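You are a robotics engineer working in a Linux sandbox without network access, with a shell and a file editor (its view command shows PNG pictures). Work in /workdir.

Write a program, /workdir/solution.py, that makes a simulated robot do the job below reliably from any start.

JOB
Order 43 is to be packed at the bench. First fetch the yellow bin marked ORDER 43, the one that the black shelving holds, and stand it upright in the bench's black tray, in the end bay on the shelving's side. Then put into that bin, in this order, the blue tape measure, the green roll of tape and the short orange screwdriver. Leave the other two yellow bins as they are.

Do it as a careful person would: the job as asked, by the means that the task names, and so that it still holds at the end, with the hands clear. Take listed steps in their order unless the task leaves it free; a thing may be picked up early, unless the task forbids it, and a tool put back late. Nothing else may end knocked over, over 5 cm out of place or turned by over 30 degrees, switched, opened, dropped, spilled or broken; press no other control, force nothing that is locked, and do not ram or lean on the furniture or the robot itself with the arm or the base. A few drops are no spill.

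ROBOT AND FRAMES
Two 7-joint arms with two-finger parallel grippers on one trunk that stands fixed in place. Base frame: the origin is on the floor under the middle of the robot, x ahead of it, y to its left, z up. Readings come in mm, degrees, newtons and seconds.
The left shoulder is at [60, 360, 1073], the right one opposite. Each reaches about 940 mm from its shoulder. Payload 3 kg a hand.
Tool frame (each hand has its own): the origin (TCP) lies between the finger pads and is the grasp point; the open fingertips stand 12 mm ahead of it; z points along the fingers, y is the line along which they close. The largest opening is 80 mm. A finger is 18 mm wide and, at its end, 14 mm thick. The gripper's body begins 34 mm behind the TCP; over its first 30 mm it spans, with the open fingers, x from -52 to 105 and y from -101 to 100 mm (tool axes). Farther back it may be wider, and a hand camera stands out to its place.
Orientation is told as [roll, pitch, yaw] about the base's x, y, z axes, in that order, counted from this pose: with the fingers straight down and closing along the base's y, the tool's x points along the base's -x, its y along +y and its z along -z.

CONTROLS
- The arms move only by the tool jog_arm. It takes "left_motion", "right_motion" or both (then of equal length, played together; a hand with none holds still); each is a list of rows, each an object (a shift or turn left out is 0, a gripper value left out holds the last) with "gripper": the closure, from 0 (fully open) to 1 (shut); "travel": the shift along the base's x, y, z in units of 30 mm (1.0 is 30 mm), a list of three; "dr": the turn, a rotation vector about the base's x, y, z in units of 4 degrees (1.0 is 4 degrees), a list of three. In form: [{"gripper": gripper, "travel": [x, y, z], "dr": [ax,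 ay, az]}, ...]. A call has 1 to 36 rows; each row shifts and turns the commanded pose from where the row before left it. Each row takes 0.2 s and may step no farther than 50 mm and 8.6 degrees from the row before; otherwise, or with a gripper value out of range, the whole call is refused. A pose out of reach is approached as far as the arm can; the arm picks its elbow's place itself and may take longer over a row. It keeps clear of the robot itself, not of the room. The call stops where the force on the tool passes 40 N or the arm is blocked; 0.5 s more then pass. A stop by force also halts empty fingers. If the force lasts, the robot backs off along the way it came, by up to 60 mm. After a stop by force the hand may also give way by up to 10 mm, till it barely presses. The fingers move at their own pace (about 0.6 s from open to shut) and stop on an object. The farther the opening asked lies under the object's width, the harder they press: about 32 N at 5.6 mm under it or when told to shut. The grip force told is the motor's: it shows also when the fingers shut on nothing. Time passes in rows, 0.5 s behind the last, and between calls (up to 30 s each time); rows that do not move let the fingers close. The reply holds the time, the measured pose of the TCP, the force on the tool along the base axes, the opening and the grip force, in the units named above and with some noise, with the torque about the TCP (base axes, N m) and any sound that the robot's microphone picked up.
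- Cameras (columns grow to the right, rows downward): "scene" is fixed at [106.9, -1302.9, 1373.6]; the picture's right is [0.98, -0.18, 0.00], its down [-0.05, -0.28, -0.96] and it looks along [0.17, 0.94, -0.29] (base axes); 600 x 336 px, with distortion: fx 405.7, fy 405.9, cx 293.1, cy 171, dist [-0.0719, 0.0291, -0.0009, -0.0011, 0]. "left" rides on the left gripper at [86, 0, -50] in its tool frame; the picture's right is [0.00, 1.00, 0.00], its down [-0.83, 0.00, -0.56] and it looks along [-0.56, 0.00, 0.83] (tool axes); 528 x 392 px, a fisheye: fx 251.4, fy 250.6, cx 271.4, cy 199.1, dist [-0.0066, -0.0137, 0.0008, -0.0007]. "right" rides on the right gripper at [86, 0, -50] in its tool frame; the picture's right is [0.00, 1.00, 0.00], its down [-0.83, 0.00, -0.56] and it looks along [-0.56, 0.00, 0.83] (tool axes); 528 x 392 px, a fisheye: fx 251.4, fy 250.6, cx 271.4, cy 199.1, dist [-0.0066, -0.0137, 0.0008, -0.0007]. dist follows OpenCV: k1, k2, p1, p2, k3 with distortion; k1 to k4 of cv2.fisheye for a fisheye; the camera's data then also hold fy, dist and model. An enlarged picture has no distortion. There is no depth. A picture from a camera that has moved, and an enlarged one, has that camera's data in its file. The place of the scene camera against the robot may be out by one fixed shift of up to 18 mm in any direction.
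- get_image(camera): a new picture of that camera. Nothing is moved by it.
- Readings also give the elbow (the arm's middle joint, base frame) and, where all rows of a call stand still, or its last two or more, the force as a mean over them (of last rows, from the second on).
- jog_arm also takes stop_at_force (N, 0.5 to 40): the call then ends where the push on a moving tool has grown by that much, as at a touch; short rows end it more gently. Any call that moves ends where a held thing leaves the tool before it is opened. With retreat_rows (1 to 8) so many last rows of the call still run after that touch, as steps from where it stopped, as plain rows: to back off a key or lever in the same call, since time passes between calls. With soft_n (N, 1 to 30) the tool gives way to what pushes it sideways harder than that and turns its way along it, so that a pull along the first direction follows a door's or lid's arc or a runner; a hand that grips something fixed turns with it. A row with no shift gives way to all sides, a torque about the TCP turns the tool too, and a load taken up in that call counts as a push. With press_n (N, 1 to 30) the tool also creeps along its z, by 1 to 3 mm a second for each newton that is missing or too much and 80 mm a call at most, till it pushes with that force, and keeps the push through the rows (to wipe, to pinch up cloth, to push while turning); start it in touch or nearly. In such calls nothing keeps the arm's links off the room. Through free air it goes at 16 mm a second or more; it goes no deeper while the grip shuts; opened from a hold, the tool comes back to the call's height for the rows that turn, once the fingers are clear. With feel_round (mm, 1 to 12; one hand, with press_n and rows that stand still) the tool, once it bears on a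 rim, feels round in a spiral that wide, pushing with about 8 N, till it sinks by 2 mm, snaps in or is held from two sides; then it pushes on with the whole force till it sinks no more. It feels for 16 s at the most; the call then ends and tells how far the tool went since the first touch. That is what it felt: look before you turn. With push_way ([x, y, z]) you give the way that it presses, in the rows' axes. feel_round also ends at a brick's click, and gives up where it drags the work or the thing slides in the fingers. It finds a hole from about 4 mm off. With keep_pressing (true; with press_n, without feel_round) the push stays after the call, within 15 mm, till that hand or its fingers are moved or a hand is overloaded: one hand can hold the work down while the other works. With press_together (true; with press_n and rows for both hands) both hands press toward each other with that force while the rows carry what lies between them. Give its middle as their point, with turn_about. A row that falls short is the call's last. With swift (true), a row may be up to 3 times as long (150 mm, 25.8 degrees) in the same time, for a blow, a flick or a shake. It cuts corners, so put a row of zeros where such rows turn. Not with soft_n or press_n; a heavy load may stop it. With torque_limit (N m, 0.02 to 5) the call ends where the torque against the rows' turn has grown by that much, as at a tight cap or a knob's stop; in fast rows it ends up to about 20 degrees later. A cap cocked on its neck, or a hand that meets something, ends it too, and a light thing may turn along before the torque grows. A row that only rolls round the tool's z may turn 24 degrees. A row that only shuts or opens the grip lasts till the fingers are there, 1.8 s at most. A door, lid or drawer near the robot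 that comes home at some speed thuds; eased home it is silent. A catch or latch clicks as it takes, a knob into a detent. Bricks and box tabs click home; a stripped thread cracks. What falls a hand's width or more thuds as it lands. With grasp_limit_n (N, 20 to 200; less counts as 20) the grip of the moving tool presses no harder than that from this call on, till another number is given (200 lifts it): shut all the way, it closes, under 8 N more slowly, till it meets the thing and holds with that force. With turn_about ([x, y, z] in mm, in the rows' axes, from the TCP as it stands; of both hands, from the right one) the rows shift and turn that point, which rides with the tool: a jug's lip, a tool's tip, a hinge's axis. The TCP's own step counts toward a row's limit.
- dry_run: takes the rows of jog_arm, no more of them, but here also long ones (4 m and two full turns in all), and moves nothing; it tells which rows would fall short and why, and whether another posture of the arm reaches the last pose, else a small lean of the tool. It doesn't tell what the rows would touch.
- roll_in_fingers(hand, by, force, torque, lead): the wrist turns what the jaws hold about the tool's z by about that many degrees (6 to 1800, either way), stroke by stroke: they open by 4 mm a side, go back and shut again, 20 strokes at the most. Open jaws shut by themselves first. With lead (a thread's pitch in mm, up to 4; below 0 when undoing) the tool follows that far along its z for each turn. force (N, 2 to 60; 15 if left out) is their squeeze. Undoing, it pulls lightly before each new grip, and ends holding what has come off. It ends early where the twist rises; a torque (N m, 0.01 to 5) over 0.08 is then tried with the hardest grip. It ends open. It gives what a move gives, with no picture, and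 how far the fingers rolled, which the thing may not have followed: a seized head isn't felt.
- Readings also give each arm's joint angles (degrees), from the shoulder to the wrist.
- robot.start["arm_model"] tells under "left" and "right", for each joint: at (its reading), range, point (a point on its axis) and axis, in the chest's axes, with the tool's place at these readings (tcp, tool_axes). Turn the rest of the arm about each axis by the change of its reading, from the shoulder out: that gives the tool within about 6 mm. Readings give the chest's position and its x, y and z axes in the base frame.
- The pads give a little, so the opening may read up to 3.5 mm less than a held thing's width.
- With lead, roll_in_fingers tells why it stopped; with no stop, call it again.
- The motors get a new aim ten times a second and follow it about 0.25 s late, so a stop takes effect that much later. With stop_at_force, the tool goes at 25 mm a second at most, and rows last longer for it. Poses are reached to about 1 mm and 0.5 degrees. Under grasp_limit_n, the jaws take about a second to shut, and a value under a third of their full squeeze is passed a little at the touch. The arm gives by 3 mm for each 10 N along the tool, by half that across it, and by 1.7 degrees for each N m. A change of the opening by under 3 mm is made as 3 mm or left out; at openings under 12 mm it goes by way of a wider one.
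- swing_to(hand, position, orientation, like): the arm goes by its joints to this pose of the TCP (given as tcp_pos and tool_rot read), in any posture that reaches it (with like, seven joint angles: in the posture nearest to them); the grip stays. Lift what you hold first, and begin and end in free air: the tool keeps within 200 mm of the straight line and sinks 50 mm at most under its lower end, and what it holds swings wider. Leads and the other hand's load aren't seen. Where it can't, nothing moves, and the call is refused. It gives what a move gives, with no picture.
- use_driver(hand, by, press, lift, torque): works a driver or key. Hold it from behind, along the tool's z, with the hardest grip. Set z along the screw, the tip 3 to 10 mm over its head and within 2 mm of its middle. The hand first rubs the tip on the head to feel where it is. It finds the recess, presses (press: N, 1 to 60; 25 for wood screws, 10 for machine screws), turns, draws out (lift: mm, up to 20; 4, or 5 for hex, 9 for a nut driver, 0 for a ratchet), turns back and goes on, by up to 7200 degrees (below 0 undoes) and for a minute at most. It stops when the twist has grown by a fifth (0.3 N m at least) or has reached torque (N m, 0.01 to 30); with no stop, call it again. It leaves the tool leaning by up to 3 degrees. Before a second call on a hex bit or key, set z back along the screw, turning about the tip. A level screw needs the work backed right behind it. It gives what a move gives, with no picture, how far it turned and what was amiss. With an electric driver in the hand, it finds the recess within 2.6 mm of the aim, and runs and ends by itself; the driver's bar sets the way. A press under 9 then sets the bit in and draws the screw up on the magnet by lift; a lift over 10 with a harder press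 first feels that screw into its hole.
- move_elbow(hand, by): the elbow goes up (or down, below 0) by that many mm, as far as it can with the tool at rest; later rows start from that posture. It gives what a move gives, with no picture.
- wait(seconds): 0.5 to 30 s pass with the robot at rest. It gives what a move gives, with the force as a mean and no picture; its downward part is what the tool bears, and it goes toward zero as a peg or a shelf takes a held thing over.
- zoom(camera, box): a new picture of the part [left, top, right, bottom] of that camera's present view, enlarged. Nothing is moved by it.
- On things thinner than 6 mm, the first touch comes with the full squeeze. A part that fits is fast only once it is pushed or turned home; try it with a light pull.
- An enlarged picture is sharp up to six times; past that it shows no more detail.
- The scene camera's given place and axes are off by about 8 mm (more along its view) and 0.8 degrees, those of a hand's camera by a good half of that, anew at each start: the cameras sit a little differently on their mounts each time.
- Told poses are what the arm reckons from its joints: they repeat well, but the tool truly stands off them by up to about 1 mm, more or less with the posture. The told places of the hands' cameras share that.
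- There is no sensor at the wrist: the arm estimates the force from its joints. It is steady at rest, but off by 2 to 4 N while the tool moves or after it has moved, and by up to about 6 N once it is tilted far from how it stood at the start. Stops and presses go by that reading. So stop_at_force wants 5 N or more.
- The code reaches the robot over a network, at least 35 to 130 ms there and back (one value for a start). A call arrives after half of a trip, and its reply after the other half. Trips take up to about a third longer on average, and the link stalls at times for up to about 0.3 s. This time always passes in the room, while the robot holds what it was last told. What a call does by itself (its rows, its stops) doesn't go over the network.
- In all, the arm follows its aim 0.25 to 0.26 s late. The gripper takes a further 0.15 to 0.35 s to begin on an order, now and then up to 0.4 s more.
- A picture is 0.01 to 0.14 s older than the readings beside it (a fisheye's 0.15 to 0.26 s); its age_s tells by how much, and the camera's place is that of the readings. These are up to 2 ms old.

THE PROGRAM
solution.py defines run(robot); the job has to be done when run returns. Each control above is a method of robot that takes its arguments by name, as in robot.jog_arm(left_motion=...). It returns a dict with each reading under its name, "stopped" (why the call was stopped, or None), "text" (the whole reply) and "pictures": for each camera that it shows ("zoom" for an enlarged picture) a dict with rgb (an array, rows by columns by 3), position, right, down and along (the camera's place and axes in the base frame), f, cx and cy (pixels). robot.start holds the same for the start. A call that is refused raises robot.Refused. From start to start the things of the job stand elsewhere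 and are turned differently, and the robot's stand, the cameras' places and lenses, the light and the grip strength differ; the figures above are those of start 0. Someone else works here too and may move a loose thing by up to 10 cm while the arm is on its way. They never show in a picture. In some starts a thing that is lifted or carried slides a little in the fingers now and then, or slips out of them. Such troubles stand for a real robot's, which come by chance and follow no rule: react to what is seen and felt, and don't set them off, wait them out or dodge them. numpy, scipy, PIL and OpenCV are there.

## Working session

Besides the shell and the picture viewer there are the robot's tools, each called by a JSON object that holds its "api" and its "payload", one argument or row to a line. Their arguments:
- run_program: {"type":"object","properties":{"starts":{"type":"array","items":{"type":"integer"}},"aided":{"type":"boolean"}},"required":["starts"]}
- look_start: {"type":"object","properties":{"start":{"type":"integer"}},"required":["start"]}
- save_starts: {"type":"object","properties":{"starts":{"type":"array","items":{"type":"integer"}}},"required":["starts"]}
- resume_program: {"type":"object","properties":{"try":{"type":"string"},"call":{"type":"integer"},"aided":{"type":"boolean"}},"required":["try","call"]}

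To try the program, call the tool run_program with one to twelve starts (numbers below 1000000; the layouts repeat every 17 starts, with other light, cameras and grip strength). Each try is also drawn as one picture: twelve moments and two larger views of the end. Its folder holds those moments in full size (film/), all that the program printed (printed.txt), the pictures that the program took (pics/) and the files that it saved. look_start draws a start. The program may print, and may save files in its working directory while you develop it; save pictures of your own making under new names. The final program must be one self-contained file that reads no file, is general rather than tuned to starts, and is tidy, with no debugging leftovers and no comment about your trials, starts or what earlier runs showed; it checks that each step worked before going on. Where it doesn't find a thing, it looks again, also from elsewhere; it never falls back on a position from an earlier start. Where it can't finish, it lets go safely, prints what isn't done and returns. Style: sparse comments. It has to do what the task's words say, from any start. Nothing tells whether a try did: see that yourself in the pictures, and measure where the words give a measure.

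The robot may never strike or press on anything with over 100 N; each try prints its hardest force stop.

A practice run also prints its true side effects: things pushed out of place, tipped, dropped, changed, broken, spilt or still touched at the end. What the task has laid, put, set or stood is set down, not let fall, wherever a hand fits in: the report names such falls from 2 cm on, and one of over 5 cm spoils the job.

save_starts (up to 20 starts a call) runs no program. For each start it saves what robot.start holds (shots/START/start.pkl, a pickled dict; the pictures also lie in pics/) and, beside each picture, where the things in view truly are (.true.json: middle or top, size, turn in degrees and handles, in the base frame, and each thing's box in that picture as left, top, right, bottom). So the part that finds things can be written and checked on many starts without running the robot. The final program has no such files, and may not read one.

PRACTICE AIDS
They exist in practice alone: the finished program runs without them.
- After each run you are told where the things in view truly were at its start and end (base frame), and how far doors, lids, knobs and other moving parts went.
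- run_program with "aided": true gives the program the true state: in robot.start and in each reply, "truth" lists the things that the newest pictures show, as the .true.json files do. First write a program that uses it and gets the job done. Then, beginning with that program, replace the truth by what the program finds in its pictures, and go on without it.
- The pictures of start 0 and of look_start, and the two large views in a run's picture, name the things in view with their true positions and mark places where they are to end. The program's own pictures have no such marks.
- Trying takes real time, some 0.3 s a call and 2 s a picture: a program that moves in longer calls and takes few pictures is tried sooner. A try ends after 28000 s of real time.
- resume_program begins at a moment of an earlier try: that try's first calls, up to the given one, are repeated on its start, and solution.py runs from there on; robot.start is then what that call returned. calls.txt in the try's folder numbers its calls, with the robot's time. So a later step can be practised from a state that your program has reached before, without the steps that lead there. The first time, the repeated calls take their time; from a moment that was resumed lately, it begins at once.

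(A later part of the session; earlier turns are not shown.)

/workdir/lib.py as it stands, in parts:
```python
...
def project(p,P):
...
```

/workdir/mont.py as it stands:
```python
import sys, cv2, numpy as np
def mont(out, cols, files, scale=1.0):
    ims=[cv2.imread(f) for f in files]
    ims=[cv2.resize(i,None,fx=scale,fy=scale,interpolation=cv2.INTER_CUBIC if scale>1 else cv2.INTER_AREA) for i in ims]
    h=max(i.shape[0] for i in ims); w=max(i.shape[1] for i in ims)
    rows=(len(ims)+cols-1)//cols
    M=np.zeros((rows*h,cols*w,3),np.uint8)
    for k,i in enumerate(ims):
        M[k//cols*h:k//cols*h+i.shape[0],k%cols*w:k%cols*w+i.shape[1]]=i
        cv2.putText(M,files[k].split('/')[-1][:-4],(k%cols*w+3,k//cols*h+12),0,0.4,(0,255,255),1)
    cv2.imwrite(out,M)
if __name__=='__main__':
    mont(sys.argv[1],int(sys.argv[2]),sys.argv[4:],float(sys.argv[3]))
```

View /workdir/runs/002_start4/film.png

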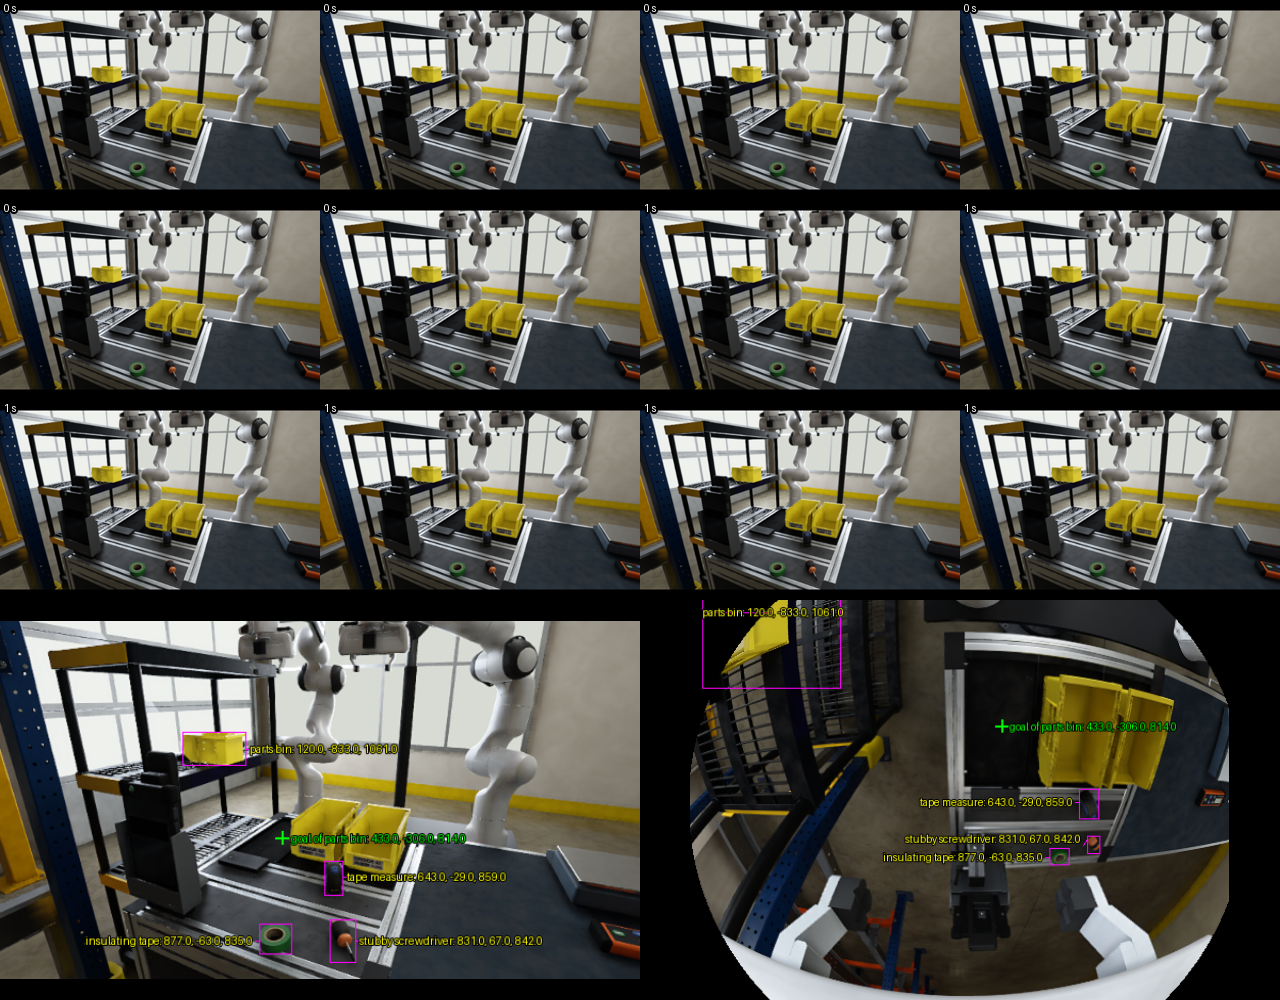

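```bash
cd /workdir; cat > common.py <<'E'
import numpy as np, pickle, cv2
from scipy.spatial.transform import Rotation as Rot
R0 = np.diag([-1., 1., -1.])
def rot(rpy): return Rot.from_euler('xyz', rpy, degrees=True).as_matrix() @ R0
def rpy(R): return Rot.from_matrix(R @ R0).as_euler('xyz', degrees=True)
def rv(v): return Rot.from_rotvec(np.radians(v)).as_matrix()
def proj(pic, P):
    d = np.asarray(P, float) - pic['position']
    x, y, z = d @ pic['right'], d @ pic['down'], d @ pic['along']
    if pic.get('model') == 'fisheye':
        r = np.hypot(x, y); t = np.arctan2(r, z)
        return pic['cx'] + pic['f'] * t * x / r, pic['cy'] + pic['f'] * t * y / r
    return pic['cx'] + pic['f'] * x / z, pic['cy'] + pic['f'] * y / z
class B:
    def __init__(s, robot):
        s.r = robot; s.last = robot.start; s.n = 0
    def pose(s, h): return np.array(s.last[h + '_tcp_pos']), rot(s.last[h + '_tool_rot'])
    def show(s, h, tag=''):
        l = s.last
        print(tag, 't', l['time'], l[h + '_tcp_pos'], l[h + '_tool_rot'], 'F', l[h + '_wrist_force'], 'M', l[h + '_moment'], 'w', l[h + '_grip_width'], l[h + '_grasp_force'], 'q', l[h + '_joint angles'], l['stopped'], list(l.get('pictures', {})))
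    def move(s, h, p=None, R=None, grip=None, step=30., ang=6., hold=0, **kw):
        p0, Ra = s.pose(h)
        p = p0 if p is None else np.array(p, float); R = Ra if R is None else R
        w = Rot.from_matrix(R @ Ra.T).as_rotvec(degrees=True); d = p - p0
        n = int(max(1, np.ceil(np.linalg.norm(d) / step), np.ceil(np.linalg.norm(w) / ang)))
        row = {'travel': list(d / n / 30), 'dr': list(w / n / 4)}
        if grip is not None: row['gripper'] = grip
        rows = [row] * n + [{'travel': [0, 0, 0]}] * hold
        for i in range(0, len(rows), 36):
            s.last = s.r.jog_arm(**{h + '_motion': rows[i:i + 36]}, **kw)
            if s.last['stopped']: break
        s.show(h, 'move'); return s.last
    def grip(s, h, g, **kw):
        s.last = s.r.jog_arm(**{h + '_motion': [{'gripper': g}] * 4}, **kw); s.show(h, 'grip'); return s.last
    def swing(s, h, p, R, like=None):
        kw = {} if like is None else {'like': [float(a) for a in like]}
        s.last = s.r.swing_to(hand=h, position=[float(a) for a in p], orientation=[float(a) for a in rpy(R)], **kw); s.show(h, 'swing'); return s.last
    def zoom(s, cam, P, w, pic=None):
        pic = pic or (s.r.start['pictures']['scene'] if cam == 'scene' else s.last['pictures'][cam])
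        H, W = pic['rgb'].shape[:2]
        u, v = proj(pic, P); r = w * pic['f'] / np.linalg.norm(np.array(P) - pic['position'])
        k = H / W if cam == 'scene' else 1
        box = [max(0, u - r), max(0, v - r * k), min(W, u + r), min(H, v + r * k)]
        return s.r.zoom(camera=cam, box=[int(b) for b in box])['pictures']['zoom']
E
cat > ex.py <<'E'
def run(robot):
    b = B(robot)
    cam = robot.start['pictures']['scene']['position']
    P = np.array([620., 150, 1150]); log = []
    for yaw in (0, 5, 95, 185):
        d = cam - (P + [0, 0, 50]); el = np.degrees(np.arctan2(d[2], np.hypot(*d[:2]))); az = np.degrees(np.arctan2(d[1], d[0]))
        R = rv([0, 0, az]) @ rv([0, -el, 0]) @ rot([0, 0, yaw - 5 if yaw else -90])
        r = b.move('left', P, R)
        print(r['text'])
        z = b.zoom('scene', P + [0, 0, 50], 200)
        log.append((b.pose('left'), z))
    R = rv([0, 0, az]) @ rv([0, -el, 0]) @ rv([0, -90, 0]) @ rot([0, 0, 180])
    b.move('left', P + [80, 0, 0], R)
    z = b.zoom('scene', P + [80, 0, 0], 200)
    log.append((b.pose('left'), z))
    pickle.dump(log, open('hand.pkl', 'wb'))
E
cat common.py ex.py > solution.py
```

```text
(no output)
```

{"api": "run_program", "payload": {
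  "starts": [4],
  "aided": true
}}

```text
start 4: the program ran to its end; ended at 15 s after 10 calls; force stops 0; side effects: none; picture: runs/003_start4/film.png
truly, at the start (base frame, mm): parts bin middle [120.0, -833.0, 1061.0], turned -179.0 degrees; right tray bay top [433.0, -306.0, 814.0], turned -90.0 degrees; tape measure middle [643.0, -29.0, 859.0], turned 28.0 degrees; insulating tape middle [877.0, -63.0, 835.0], turned -63.0 degrees; stubby screwdriver middle [831.0, 67.0, 842.0], turned 41.0 degrees
truly, at the end (base frame, mm): parts bin middle [120.0, -833.0, 1061.0], turned -179.0 degrees; right tray bay top [433.0, -306.0, 814.0], turned -90.0 degrees; tape measure middle [643.0, -29.0, 859.0], turned 28.0 degrees; insulating tape middle [877.0, -63.0, 835.0], turned -63.0 degrees; stubby screwdriver middle [831.0, 67.0, 842.0], turned 41.0 degrees; parts bin middle [420.0, 33.0, 877.0], turned -90.0 degrees
: [0.8, 0.1, -0.2]
right_moment: [0.09, 0.0, -0.12]
right_grip_width: 80.1
right_grasp_force: 0.1
right_joint angles: [1.9, -40.4, -4.1, 109.5, -2.9, 110.7, -2.3]
right_elbow: [-82.0, -370.9, 1367.0]
left joints allow a turn about the tool's z of: [230.0, -90.0]
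chest position: [0.2, -0.2, 1072.9]
chest axes: [[1.0, 0.0, -0.0001], [0.0, 1.0, 0.0], [0.0001, 0.0, 1.0]]
move t 11.1 [620.1, 149.9, 1150.7] [-7.0, 0.0, 95.2] F [0.9, -0.8, -2.1] M [0.16, 0.2, -0.23] w 80.1 0.1 q [33.1, 2.7, -11.9, 105.0, -2.8, 66.0, 117.5] None []
time: 11.1
left_tcp_pos: [620.1, 149.9, 1150.7]
left_tool_rot: [-7.0, 0.0, 95.2]
left_wrist_force: [0.9, -0.8, -2.1]
left_moment: [0.16, 0.2, -0.23]
left_grip_width: 80.1
left_grasp_force: 0.1
left_joint angles: [33.1, 2.7, -11.9, 105.0, -2.8, 66.0, 117.5]
left_elbow: [150.0, 322.0, 1385.0]
right_tcp_pos: [335.8, -390.9, 1373.1]
right_tool_rot: [0.0, 0.0, 0.1]
right_wrist_force: [0.4, 0.1, -0.2]
right_moment: [-0.01, 0.0, -0.06]
right_grip_width: 80.1
right_grasp_force: 0.1
right_joint angles: [1.9, -40.4, -4.1, 109.5, -2.9, 110.7, -2.3]
right_elbow: [-82.0, -370.9, 1367.0]
left joints allow a turn about the tool's z of: [320.0, 0.0]
chest position: [-0.0, 0.0, 1072.9]
chest axes: [[1.0, 0.0, 0.0], [0.0, 1.0, -0.0001], [0.0, 0.0001, 1.0]]
move t 14.2 [620.4, 149.3, 1149.7] [-5.3, 5.2, 140.3] F [2.3, 0.7, -0.7] M [0.09, 0.4, -0.08] w 80.1 0.1 q [77.4, 90.4, -125.2, 99.0, 86.7, 117.7, 118.5] None []
time: 14.2
left_tcp_pos: [620.4, 149.3, 1149.7]
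left_tool_rot: [-5.3, 5.2, 140.3]
left_wrist_force: [2.3, 0.7, -0.7]
left_moment: [0.09, 0.4, -0.08]
left_grip_width: 80.1
left_grasp_force: 0.1
left_joint angles: [77.4, 90.4, -125.2, 99.0, 86.7, 117.7, 118.5]
left_elbow: [194.9, 65.9, 1118.0]
left hand out of reach, approached as far as the arm can: row 9 (row 9: joint 7 at its end (1 is at the shoulder); short by 0.0 mm and 6.0 degrees)
right_tcp_pos: [335.9, -391.0, 1373.1]
right_tool_rot: [0.0, 0.0, 0.1]
right_wrist_force: [1.1, 0.1, -0.1]
right_moment: [0.05, 0.11, 0.0]
right_grip_width: 80.1
right_grasp_force: 0.1
right_joint angles: [1.9, -40.4, -4.1, 109.5, -2.9, 110.7, -2.3]
right_elbow: [-82.0, -370.9, 1367.0]
left joints allow a turn about the tool's z of: [330.0, 0.0]
chest position: [0.2, -0.1, 1072.9]
chest axes: [[1.0, -0.0001, 0.0], [0.0001, 1.0, 0.0], [0.0, 0.0, 1.0]]
move t 15.1 [620.4, 148.2, 1148.3] [-5.5, 5.8, 140.3] F [2.5, -0.1, -0.1] M [0.06, 0.39, 0.05] w 80.1 0.1 q [77.1, 91.8, -126.0, 99.7, 88.2, 118.2, 118.6] None []
```

```bash
cd /workdir; ls runs/003_start4 runs/003_start4/pics; head -30 runs/003_start4/printed.txt; cat > v1.py <<'E'
from lib import *
from common import rot
log=pickle.load(open('runs/003_start4/hand.pkl','rb'))
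out=[]
for k,((p,R),z) in enumerate(log[:4]):
    im=cv2.resize(z['rgb'][:,:,::-1],None,fx=1.5,fy=1.5,interpolation=cv2.INTER_CUBIC)
    ax=1 if k in(0,2) else 0
    ax=int(np.argmax(np.abs(R.T@z['along'])[:2]))
    e=R[:,1-ax]
    for a in range(-120,121,20):
        for c in range(-140,21,20):
            u=(project(z,p+a*e+c*R[:,2])+.5)*1.5-.5
            cv2.circle(im,tuple(np.round(u).astype(int)),2 if a and c else 3,(0,0,255) if a>=0 else (255,0,0),-1)
    out.append(im)
cv2.imwrite('pics/a.png',np.vstack([np.hstack(out[:2]),np.hstack(out[2:4])]))
E
python3 v1.py
```

```text
runs/003_start4:
calls.txt
film
film.png
hand.pkl
pics
printed.txt
solution.py

runs/003_start4/pics:
000_left.json
000_left.png
000_right.json
000_right.png
000_scene.json
000_scene.png
002_zoom.json
002_zoom.png
005_zoom.json
005_zoom.png
007_zoom.json
007_zoom.png
010_zoom.json
010_zoom.png
012_zoom.json
012_zoom.png
move t 3.6 [620.6, 150.0, 1150.2] [7.3, -0.2, -84.9] F [0.4, -0.8, -2.4] M [0.13, -0.12, -0.15] w 80.1 0.0 q [32.7, 2.6, -11.5, 105.3, -2.7, 65.5, -62.7] None []
time: 3.6
left_tcp_pos: [620.6, 150.0, 1150.2]
left_tool_rot: [7.3, -0.2, -84.9]
left_wrist_force: [0.4, -0.8, -2.4]
left_moment: [0.13, -0.12, -0.15]
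left_grip_width: 80.1
left_grasp_force: 0.0
left_joint angles: [32.7, 2.6, -11.5, 105.3, -2.7, 65.5, -62.7]
left_elbow: [148.9, 322.1, 1385.0]
right_tcp_pos: [335.6, -391.0, 1373.1]
right_tool_rot: [0.0, -0.1, 0.1]
right_wrist_force: [0.3, -0.2, 0.0]
right_moment: [0.04, -0.08, -0.07]
right_grip_width: 80.1
right_grasp_force: 0.2
right_joint angles: [1.9, -40.4, -4.1, 109.5, -2.9, 110.7, -2.3]
right_elbow: [-82.0, -370.9, 1367.0]
left joints allow a turn about the tool's z of: [140.0, -180.0]
chest position: [-0.0, -0.2, 1072.9]
chest axes: [[1.0, 0.0, 0.0001], [0.0, 1.0, 0.0001], [-0.0001, -0.0001, 1.0]]
move t 7.4 [620.3, 149.5, 1150.1] [-0.2, -7.1, 5.2] F [1.1, 0.3, -2.3] M [-0.01, 0.23, -0.09] w 80.1 0.1 q [32.9, 2.6, -11.7, 105.3, -2.7, 65.7, 27.4] None []
time: 7.4
left_tcp_pos: [620.3, 149.5, 1150.1]
left_tool_rot: [-0.2, -7.1, 5.2]
left_wrist_force: [1.1, 0.3, -2.3]
left_moment: [-0.01, 0.23, -0.09]
left_grip_width: 80.1
left_grasp_force: 0.1
left_joint angles: [32.9, 2.6, -11.7, 105.3, -2.7, 65.7, 27.4]
```

View /workdir/pics/a.png

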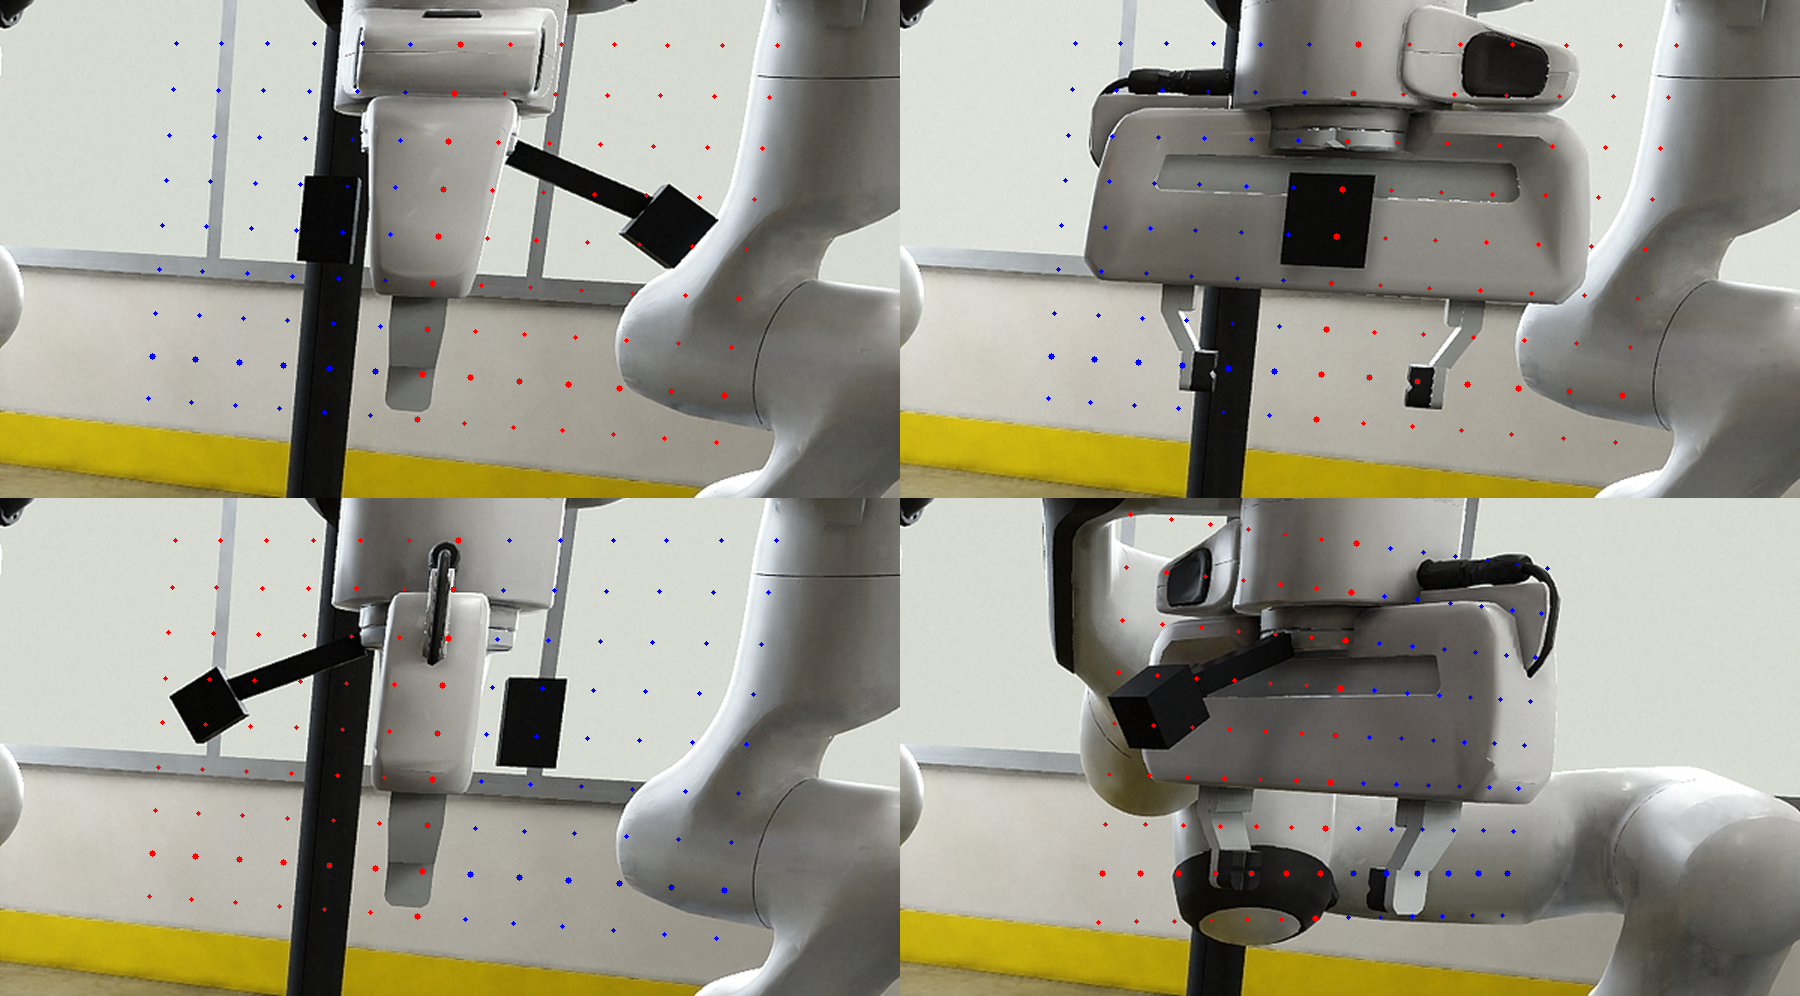

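```bash
cd /workdir; cat > kin.py <<'E'
import numpy as np
from scipy.spatial.transform import Rotation as Rot
def skew(a): return np.array([[0,-a[2],a[1]],[a[2],0,-a[0]],[-a[1],a[0],0]])
class Arm:
    def __init__(s, start, hand):
        m = start['arm_model'][hand]
        C = np.array(start['chest axes']).T; c = np.array(start['chest position'])
        s.at = np.array(m['at']); s.lo, s.hi = np.array(m['range']).T
        s.pt = np.array(m['point']) @ C.T + c
        s.ax = np.array(m['axis']) @ C.T; s.ax /= np.linalg.norm(s.ax, axis=1)[:, None]
        s.tcp = C @ np.array(m['tcp']) + c
        s.R = C @ np.array(m['tool_axes']).T
        s.K = [skew(a) for a in s.ax]
    def frames(s, q):
        R = np.eye(3); t = np.zeros(3); out = []
        for i, a in enumerate(np.radians(q - s.at)):
            K = s.K[i]; Q = np.eye(3) + np.sin(a) * K + (1 - np.cos(a)) * K @ K
            t = t + R @ (s.pt[i] - Q @ s.pt[i]); R = R @ Q; out.append((R, t))
        return out
    def fk(s, q):
        R, t = s.frames(np.array(q, float))[-1]
        return R @ s.tcp + t, R @ s.R
    def joints(s, q):
        F = s.frames(np.array(q, float))
        return np.array([R @ p + t for (R, t), p in zip(F, s.pt)]), np.array([R @ a for (R, t), a in zip(F, s.ax)])
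E
python3 -c "
from kin import *
from common import *
import pickle
np.set_printoptions(precision=2,suppress=True,linewidth=200)
for st in (4,2,0):
  d=pickle.load(open(f'shots/{st}/start.pkl','rb'))
  for h in ('left','right'):
    A=Arm(d,h); print(st,h,A.at)
    if st==4:
      print(A.joints(np.zeros(7))); print(A.fk(np.zeros(7)))
d=pickle.load(open(f'shots/4/start.pkl','rb'))
A=Arm(d,'left')
for q in ([32.7, 2.6, -11.5, 105.3, -2.7, 65.5, -62.7],[77.4, 90.4, -125.2, 99.0, 86.7, 117.7, 118.5]):
  p,R=A.fk(q); print(p,rpy(R))
for st in range(17):
  d=pickle.load(open(f'shots/{st}/start.pkl','rb')); print(d['left_joint angles'],d['right_joint angles'])
"

```

```text
4 left [ 45.72  -6.41   8.73  80.69   1.01 105.59  54.72]
(array([[  60.17,  359.89, 1072.9 ],
       [  60.17,  359.89, 1072.9 ],
       [  60.16,  359.94, 1388.88],
       [ 142.69,  359.89, 1388.87],
       [  60.18,  359.89, 1772.91],
       [  60.18,  359.89, 1772.91],
       [ -27.73,  359.89, 1879.89]]), array([[ 0.,  0., -1.],
       [ 0.,  1., -0.],
       [-0., -0., -1.],
       [ 0.,  1.,  0.],
       [-0.,  0., -1.],
       [ 0.,  1.,  0.],
       [-0.,  0., -1.]]))
(array([ -27.76,  359.84, 1979.89]), array([[ 1.,  0.,  0.],
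       [-0.,  1., -0.],
       [-0.,  0.,  1.]]))
4 right [  1.91 -40.36  -4.08 109.52  -2.85 110.71  -2.31]
(array([[  60.03, -360.11, 1072.9 ],
       [  60.03, -360.11, 1072.9 ],
       [  60.05, -360.1 , 1388.89],
       [ 142.59, -360.14, 1388.88],
       [  60.16, -360.05, 1772.83],
       [  60.16, -360.05, 1772.83],
       [ -27.85, -360.06, 1879.79]]), array([[ 0.,  0.,  1.],
       [ 0.,  1.,  0.],
       [ 0.,  0.,  1.],
       [ 0.,  1.,  0.],
       [ 0., -0.,  1.],
       [ 0.,  1.,  0.],
       [-0.,  0.,  1.]]))
(array([ -27.79, -360.11, 1979.79]), array([[ 1.,  0., -0.],
       [-0.,  1.,  0.],
       [ 0., -0.,  1.]]))
2 left [44.64 -0.8   4.85 83.27  0.05 97.52 49.51]
2 right [-63.36 -25.53 -13.73  80.48  -7.2  124.08 -80.12]
0 left [46.1  -0.43  3.68 82.81  0.06 97.64 49.91]
0 right [  6.28 -37.6   -6.36 105.93  -4.18 111.49  -0.27]
[ 620.54  149.15 1150.53] [  7.3   -0.28 -84.95]
[ 620.15  148.89 1149.75] [ -5.26   5.19 140.25]
[46.1, -0.4, 3.7, 82.8, 0.1, 97.6, 49.9] [6.3, -37.6, -6.4, 105.9, -4.2, 111.5, -0.3]
[44.5, 1.0, 5.2, 77.7, -0.1, 101.3, 49.8] [-15.5, -33.2, -7.9, 108.4, -4.4, 104.5, -23.3]
[44.6, -0.8, 4.9, 83.3, 0.0, 97.5, 49.5] [-63.4, -25.5, -13.7, 80.5, -7.2, 124.1, -80.1]
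[46.6, -9.2, 6.4, 84.3, 1.1, 104.8, 53.2] [3.0, -39.2, -7.7, 109.4, -5.2, 109.5, -4.7]
[45.7, -6.4, 8.7, 80.7, 1.0, 105.6, 54.7] [1.9, -40.4, -4.1, 109.5, -2.9, 110.7, -2.3]
[50.4, -0.7, 5.9, 68.9, 0.1, 111.8, 56.4] [-83.3, -10.3, -3.9, 52.2, -0.9, 138.1, -87.7]
[43.8, -7.5, 9.5, 82.0, 1.5, 105.6, 53.7] [-66.4, -20.9, -12.8, 71.7, -5.8, 128.6, -82.1]
[45.2, -5.6, 9.4, 78.7, 1.0, 106.9, 54.9] [2.0, -37.5, -7.4, 111.5, -4.6, 105.8, -5.1]
[51.0, -3.2, 2.8, 68.7, 0.2, 114.4, 53.8] [5.9, -38.1, -6.8, 103.9, -4.6, 113.9, -1.2]
[46.2, 0.2, 3.9, 82.1, 0.0, 97.8, 50.1] [0.2, -42.9, -9.0, 115.6, -6.3, 106.8, -8.2]
[38.2, -4.5, 7.6, 84.1, 0.6, 100.5, 45.9] [-65.1, -30.1, -12.5, 90.5, -7.2, 118.7, -79.2]
[49.4, 2.3, 2.0, 79.4, -0.1, 98.3, 51.4] [-73.1, -18.5, -9.3, 67.7, -3.9, 130.5, -84.4]
[51.3, -5.0, 5.5, 82.2, 0.5, 102.8, 56.8] [-72.9, -22.8, -9.0, 76.5, -4.3, 126.0, -83.7]
[38.4, -4.8, 8.3, 88.0, 0.6, 96.9, 46.6] [-66.6, -24.2, -12.3, 78.4, -6.1, 125.1, -81.3]
[39.8, -2.6, 6.8, 80.1, 0.3, 102.6, 46.7] [-61.8, -29.4, -14.4, 88.1, -8.0, 120.2, -78.4]
[38.1, -5.2, 8.2, 88.4, 0.7, 96.8, 46.6] [4.0, -52.1, -6.3, 117.5, -5.5, 114.3, -2.1]
[42.2, -3.4, 5.6, 86.3, 0.3, 97.0, 47.8] [-74.6, -21.1, -8.2, 73.2, -3.7, 127.6, -84.4]
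```

```bash
cd /workdir; cat >> kin.py <<'E'
# link, centre relative to the shoulder with all joints at zero, radius
BALLS=[(0,0,-60,0,60),(0,0,0,-120,62),(0,0,0,-180,62),
 (1,0,65,0,60),(1,0,25,70,58),(1,0,0,120,58),(1,0,0,170,58),
 (2,0,0,216,58),(2,25,25,265,55),(2,82,60,316,54),(2,82,20,316,54),
 (3,82,-20,316,54),(3,82,-60,316,54),(3,30,-25,365,55),(3,0,0,411,57),
 (4,0,0,460,56),(4,0,10,495,48),(4,0,52,530,40),(4,0,80,570,32),(4,0,88,610,32),(4,0,92,650,34),(4,0,82,700,48),(4,0,35,700,50),
 (5,0,-9,700,50),(5,-45,0,690,48),(5,-88,0,662,46),(5,-88,0,705,46),(5,-88,0,740,46)]
def balls(A,q):
    F0=A.frames(np.zeros(7)); F=A.frames(np.array(q,float)); out=[]
    for l,x,y,z,r in BALLS:
        P=A.pt[0]+[x,y,z]; R,t=F0[l]; P=R.T@(P-t); R,t=F[l]; out.append([*(R@P+t),r])
    return np.array(out)
E
python3 -c "
from kin import *
from lib import *
out=[]
for st in (4,7,1,6):
  d=pickle.load(open(f'shots/{st}/start.pkl','rb'))
  z=d['pictures']['scene']
  im=cv2.resize(z['rgb'][:,:,::-1],None,fx=3,fy=3,interpolation=cv2.INTER_CUBIC)
  for h in ('left','right'):
    A=Arm(d,h)
    for b in balls(A,A.at):
      u=(project(z,b[:3])+.5)*3-.5; r=3*z['f']*b[3]/np.linalg.norm(b[:3]-z['position'])
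      cv2.circle(im,tuple(np.round(u).astype(int)),int(r),(0,0,255),1)
  out.append(im[:700,650:1650] if st!=1 else im[:700,800:])
cv2.imwrite('pics/a.png',np.vstack([np.hstack(out[:2]),np.hstack(out[2:4])]))
"

```

```text
(no output)
```

View /workdir/pics/a.png

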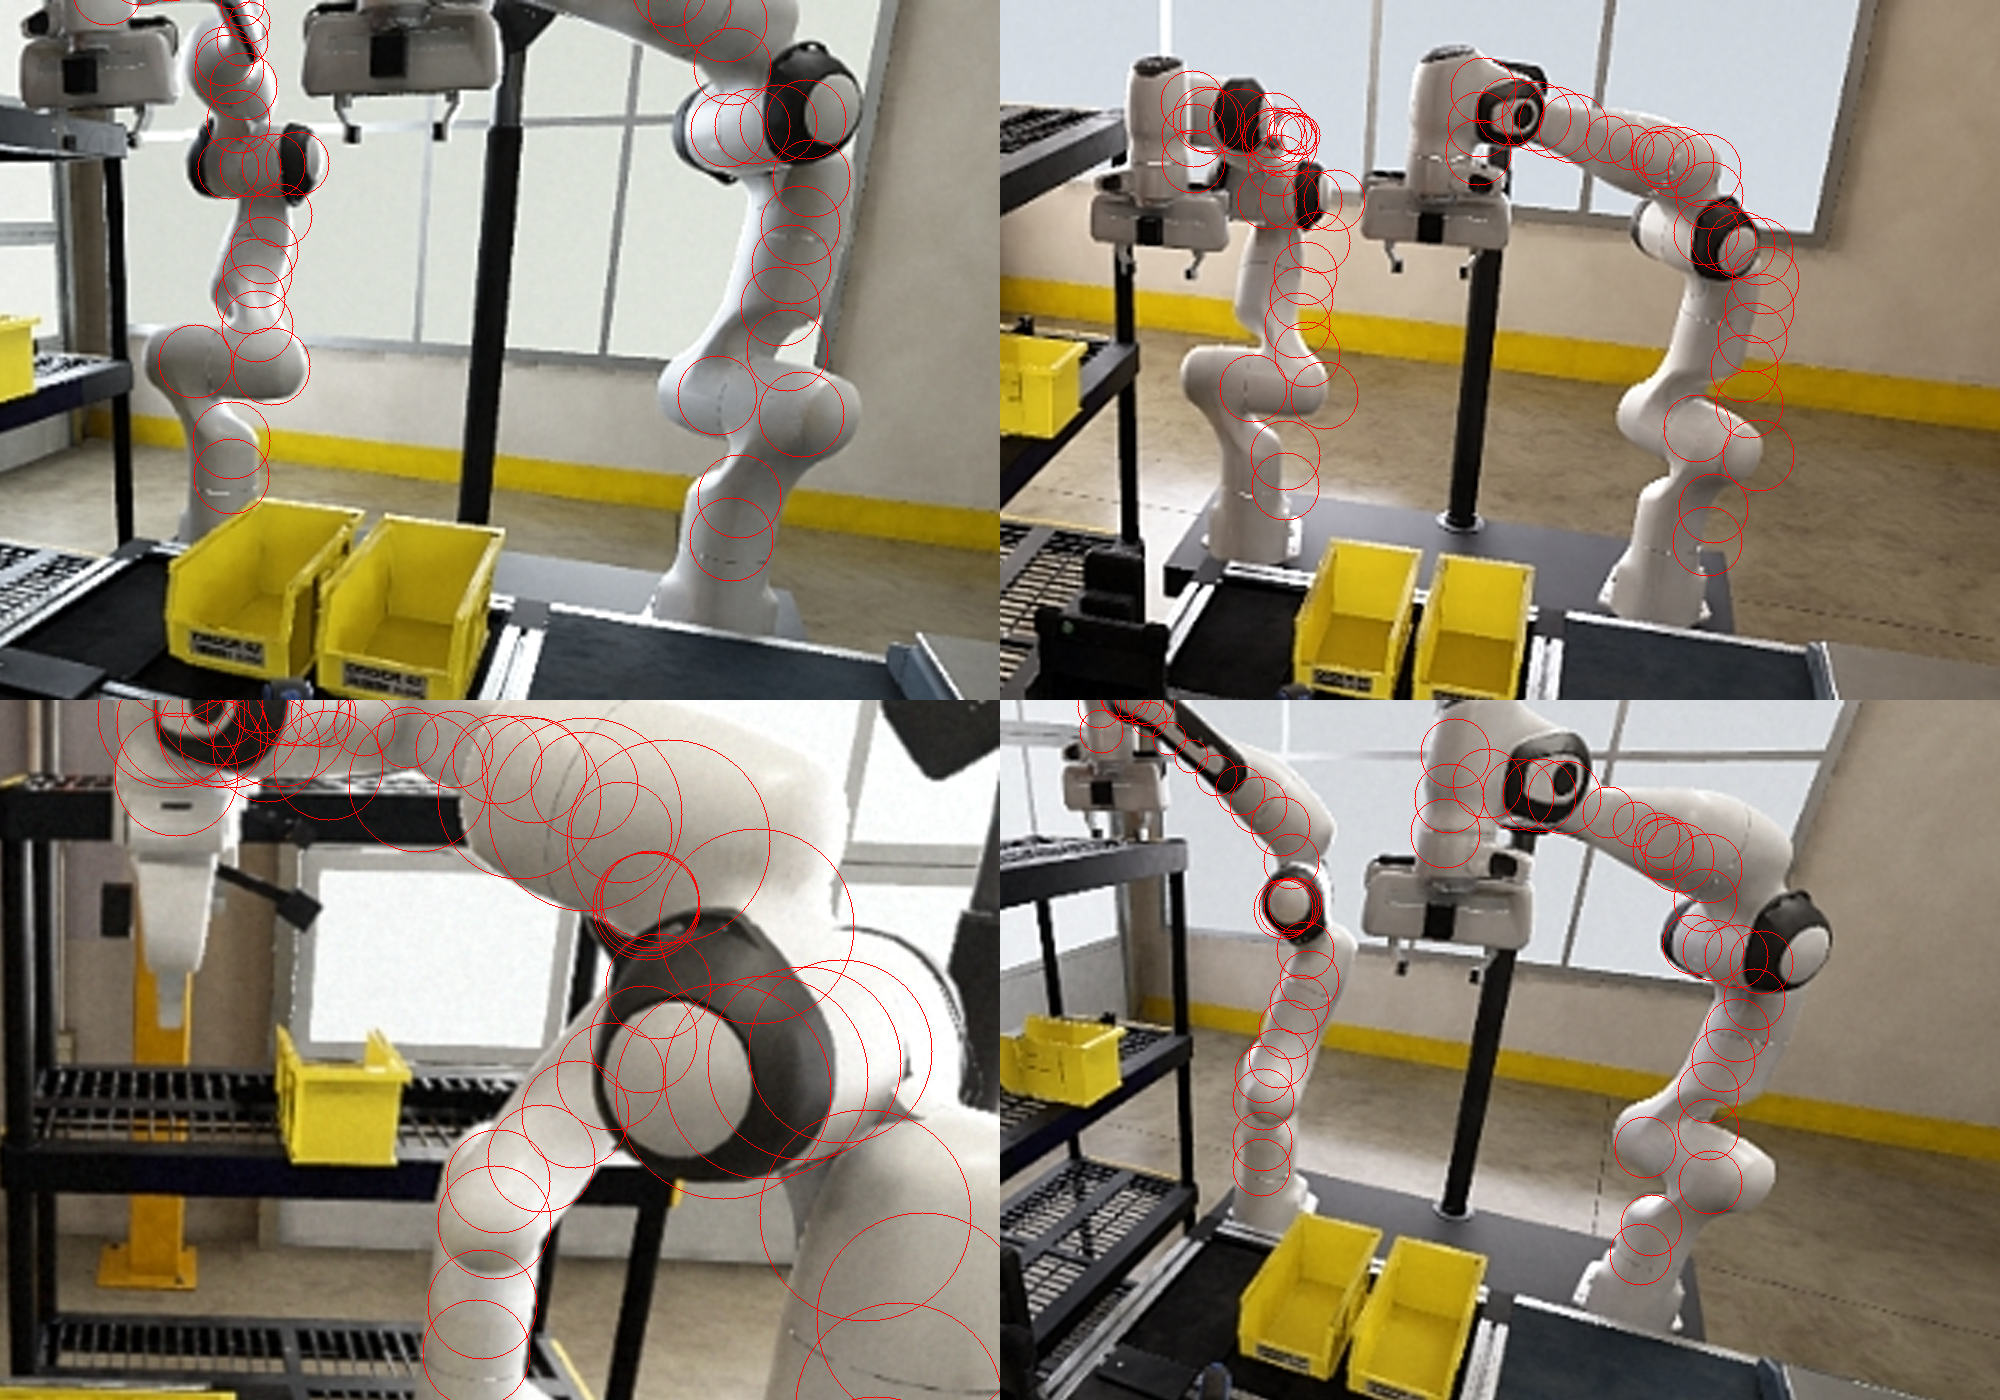

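```bash
cd /workdir; cat > ex.py <<'E'
def run(robot):
    b = B(robot); log = []
    def shot(h, targets):
        r = robot.get_image(camera=h); pic = r['pictures'][h]
        log.append((b.pose(h), pic, r.get('truth')))
        for P, w in targets:
            log.append((b.pose(h), b.zoom(h, P, w, pic), None))
    b.move('right', [300, -540, 1250], rot([0, 0, -45]))
    b.move('right', [120, -640, 1250], rv([-15, 0, 0]) @ rot([0, 0, -90]))
    shot('right', [([120, -800, 1080], 170), ([180, -715, 1120], 50)])
    b.move('right', [120, -700, 1200], rv([-30, 0, 0]) @ rot([0, 0, 0]))
    shot('right', [([120, -800, 1080], 170), ([180, -715, 1120], 50), ([180, -950, 1100], 70)])
    b.move('right', [300, -640, 1200], rv([-20, 0, 0]) @ rot([0, 0, -90]))
    b.move('right', [330, -680, 1150], rv([0, 0, -20]) @ rv([-35, 0, 0]) @ rot([0, 0, -150]))
    shot('right', [([120, -800, 1080], 170), ([180, -715, 1110], 50)])
    b.move('right', [400, -600, 1200], rv([-30, 0, 0]) @ rot([0, 0, -90]))
    b.move('right', [400, -640, 1200], rv([0, 0, 30]) @ rv([-70, 0, 0]) @ rot([0, 0, -90]))
    shot('right', [([400, -715, 1400], 100)])
    b.move('right', [500, -400, 1150], rot([0, 0, 0]))
    b.move('right', [500, -320, 1100], rot([0, 0, 0]))
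    shot('right', [([433, -306, 814], 220)])
    b.move('right', [600, -380, 1100], rot([0, 0, 90]))
    shot('right', [([560, -306, 814], 200)])
    b.move('right', [700, -300, 1150], rot([0, 0, 0]))
    shot('right', [([850, -306, 900], 200)])
    pickle.dump(log, open('views.pkl', 'wb'))
E
cat common.py ex.py > solution.py
```

```text
(no output)
```

{"api": "run_program", "payload": {
  "starts": [4],
  "aided": true
}}

```text
start 4: the program ran to its end; ended at 36 s after 29 calls; force stops 0; side effects: none; picture: runs/004_start4/film.png
truly, at the start (base frame, mm): parts bin middle [120.0, -833.0, 1061.0], turned -179.0 degrees; right tray bay top [433.0, -306.0, 814.0], turned -90.0 degrees; tape measure middle [643.0, -29.0, 859.0], turned 28.0 degrees; insulating tape middle [877.0, -63.0, 835.0], turned -63.0 degrees; stubby screwdriver middle [831.0, 67.0, 842.0], turned 41.0 degrees
truly, at the end (base frame, mm): parts bin middle [120.0, -833.0, 1061.0], turned -179.0 degrees; right tray bay top [433.0, -306.0, 814.0], turned -90.0 degrees; tape measure middle [643.0, -29.0, 859.0], turned 28.0 degrees; insulating tape middle [877.0, -63.0, 835.0], turned -63.0 degrees; stubby screwdriver middle [831.0, 67.0, 842.0], turned 41.0 degrees; tablet power key middle [894.0, -383.0, 1108.0], slid to -0.0 (shut 0.0, open 2.0); rugged tablet middle [864.0, -348.0, 1021.0], turned -90.0 degrees; clamp lever middle [830.0, -408.0, 930.0], turned to 0.0 degrees (shut 0.0, open 75.0); tablet holder middle [874.0, -349.0, 912.0], slid to -0.0 (shut 0.0, open 60.0); parts bin middle [419.0, -134.0, 877.0], turned -89.0 degrees
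truly, parts that move: tablet power key slides from 0 (shut) to 2 (open) mm: -0 at the start, -0 to -0 on the way, -0 at the end; clamp lever turns from 0 (shut) to 75 (open) degrees: 0 at the start, 0 to 0 on the way, 0 at the end; tablet holder slides from 0 (shut) to 60 (open) mm: -0 at the start, -0 to -0 on the way, -0 at the end
move t 2.2 [299.4, -539.7, 1249.6] [0.1, -0.1, -45.1] F [1.5, 0.1, 0.5] M [-0.08, 0.04, 0.02] w 80.1 0.0 q [-16.4, -47.1, -12.5, 132.2, -9.0, 94.0, 19.5] None []
move t 4.4 [120.7, -639.3, 1251.1] [0.0, -14.8, -90.0] F [0.4, 0.3, -0.2] M [0.03, 0.0, 0.06] w 80.1 0.1 q [-39.8, -62.8, -17.8, 141.0, -25.2, 88.6, 38.2] None []
move t 8.7 [121.0, -699.9, 1199.7] [-30.1, 0.0, 0.2] F [0.8, -0.3, -0.7] M [-0.1, 0.11, -0.02] w 80.1 0.0 q [-20.6, -74.7, -32.8, 151.4, -56.1, 81.1, -36.0] None []
move t 13.2 [300.0, -641.8, 1200.0] [-0.2, -19.9, -90.2] F [0.1, 0.0, -0.6] M [-0.16, 0.06, 0.01] w 80.1 0.1 q [-26.4, -44.5, -12.0, 142.3, -26.0, 71.4, 60.6] None []
move t 16.6 [328.7, -679.4, 1148.8] [31.3, -16.6, -174.7] F [2.2, 1.0, 0.7] M [0.05, 0.21, -0.07] w 80.1 0.1 q [-89.4, -47.0, 43.7, 146.7, 1.1, 51.2, 118.6] None []
move t 20.2 [401.0, -599.9, 1200.1] [0.1, -30.2, -90.0] F [-1.9, -0.1, -0.7] M [-0.33, -0.33, 0.07] w 80.1 0.0 q [-65.9, -42.8, 32.2, 140.2, -2.6, 58.5, 53.5] None []
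move t 22.6 [400.1, -639.6, 1199.5] [-0.6, -69.8, -59.3] F [-0.6, -0.3, -0.4] M [-0.01, 0.1, 0.16] w 80.1 0.0 q [-77.0, -50.8, 34.9, 166.0, -17.5, -10.3, 44.0] None []
move t 26.6 [500.1, -400.1, 1150.4] [-0.1, -0.3, -0.3] F [1.4, 0.2, -0.3] M [-0.07, 0.11, 0.04] w 80.1 0.1 q [-12.0, -21.4, 6.0, 129.3, 2.3, 71.7, -6.9] None []
move t 28.1 [500.1, -320.1, 1100.4] [0.1, -0.2, 0.1] F [1.1, 0.2, -0.4] M [0.03, 0.18, -0.01] w 80.1 0.1 q [-7.9, -20.1, 12.0, 135.2, 4.7, 64.5, 1.3] None []
move t 32.0 [601.4, -380.5, 1099.8] [0.2, 0.4, 90.4] F [1.2, 1.8, -0.2] M [-0.07, 0.08, -0.01] w 80.1 0.0 q [-3.4, -2.1, 1.3, 116.7, -0.4, 65.6, -92.3] None []
move t 36.1 [699.6, -300.0, 1149.9] [-0.3, 0.2, -0.2] F [0.6, -0.1, -1.0] M [-0.01, 0.1, -0.09] w 80.1 0.1 q [4.1, 15.2, 1.5, 86.8, -0.7, 78.2, 6.0] None []
```

```bash
cd /workdir; ls runs/004_start4/pics/*.png | tr '\n' ' '; python3 mont.py pics/a.png 3 1.2 $(ls runs/004_start4/pics/*.png | sed -n 4,12p);  python3 mont.py pics/b.png 3 1.2 $(ls runs/004_start4/pics/*.png | sed -n 13,21p); python3 -c "
import pickle
l=pickle.load(open('runs/004_start4/views.pkl','rb'))
s={}
for _,_,t in l:
  for x in t or []: s[str(x.get('centre',x.get('top')))]=x
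for x in s.values(): print(x)
"
```

```text
runs/004_start4/pics/000_left.png runs/004_start4/pics/000_right.png runs/004_start4/pics/000_scene.png runs/004_start4/pics/003_right.png runs/004_start4/pics/004_zoom.png runs/004_start4/pics/005_zoom.png runs/004_start4/pics/008_right.png runs/004_start4/pics/009_zoom.png runs/004_start4/pics/010_zoom.png runs/004_start4/pics/011_zoom.png runs/004_start4/pics/015_right.png runs/004_start4/pics/016_zoom.png runs/004_start4/pics/017_zoom.png runs/004_start4/pics/021_right.png runs/004_start4/pics/022_zoom.png runs/004_start4/pics/026_right.png runs/004_start4/pics/027_zoom.png runs/004_start4/pics/029_right.png runs/004_start4/pics/030_zoom.png runs/004_start4/pics/033_right.png runs/004_start4/pics/034_zoom.png {'name': 'parts bin', 'centre': [120.0, -833.0, 1061.0], 'size': [142.0, 269.0, 127.0], 'yaw': -179.0, 'tilt': 0, 'foot_top_z': [998.0, 1125.0]}
{'name': 'right tray bay', 'top': [433.0, -306.0, 814.0], 'size': [158.0, 326.0], 'yaw': -90.0}
{'name': 'tape measure', 'centre': [643.0, -29.0, 859.0], 'size': [72.0, 32.0, 67.0], 'yaw': 28.0, 'tilt': 1, 'foot_top_z': [826.0, 893.0]}
{'name': 'insulating tape', 'centre': [877.0, -63.0, 835.0], 'size': [62.0, 62.0, 19.0], 'yaw': -63.0, 'tilt': 0, 'foot_top_z': [826.0, 845.0]}
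{'name': 'stubby screwdriver', 'centre': [831.0, 67.0, 842.0], 'size': [95.0, 36.0, 33.0], 'yaw': 41.0, 'tilt': 0, 'foot_top_z': [826.0, 859.0], 'handles': [[811.0, 50.0, 842.0]]}
{'name': 'yellow bin', 'top': [120.0, -819.0, 1002.0], 'size': [117.0, 210.0], 'yaw': -179.0}
{'name': 'parts bin', 'centre': [419.0, -134.0, 877.0], 'size': [142.0, 269.0, 127.0], 'yaw': -89.0, 'tilt': 0, 'foot_top_z': [814.0, 941.0]}
{'name': 'rugged tablet', 'centre': [864.0, -348.0, 1021.0], 'size': [157.0, 68.0, 318.0], 'yaw': -90.0, 'tilt': 2, 'foot_top_z': [860.0, 1181.0]}
{'name': 'clamp lever', 'centre': [830.0, -408.0, 930.0], 'handles': [[826.0, -414.0, 966.0]], 'moves': 'turns', 'axis': [0.0, -1.0, 0.0], 'pivot': [832.0, -395.0, 916.0], 'now': 0.0, 'shut_open': [0.0, 75.0]}
{'name': 'tablet power key', 'centre': [894.0, -383.0, 1108.0], 'handles': [[896.0, -383.0, 1108.0]], 'moves': 'slides', 'axis': [-1.0, 0.0, -0.04], 'now': -0.0, 'shut_open': [0.0, 2.0]}
{'name': 'tablet holder', 'centre': [874.0, -349.0, 912.0], 'handles': [[895.0, -265.0, 1015.0]], 'moves': 'slides', 'axis': [0.0, 0.0, 1.0], 'now': -0.0, 'shut_open': [0.0, 60.0]}
{'name': 'parts bin', 'centre': [420.0, 33.0, 877.0], 'size': [142.0, 269.0, 127.0], 'yaw': -90.0, 'tilt': 0, 'foot_top_z': [814.0, 941.0]}
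```

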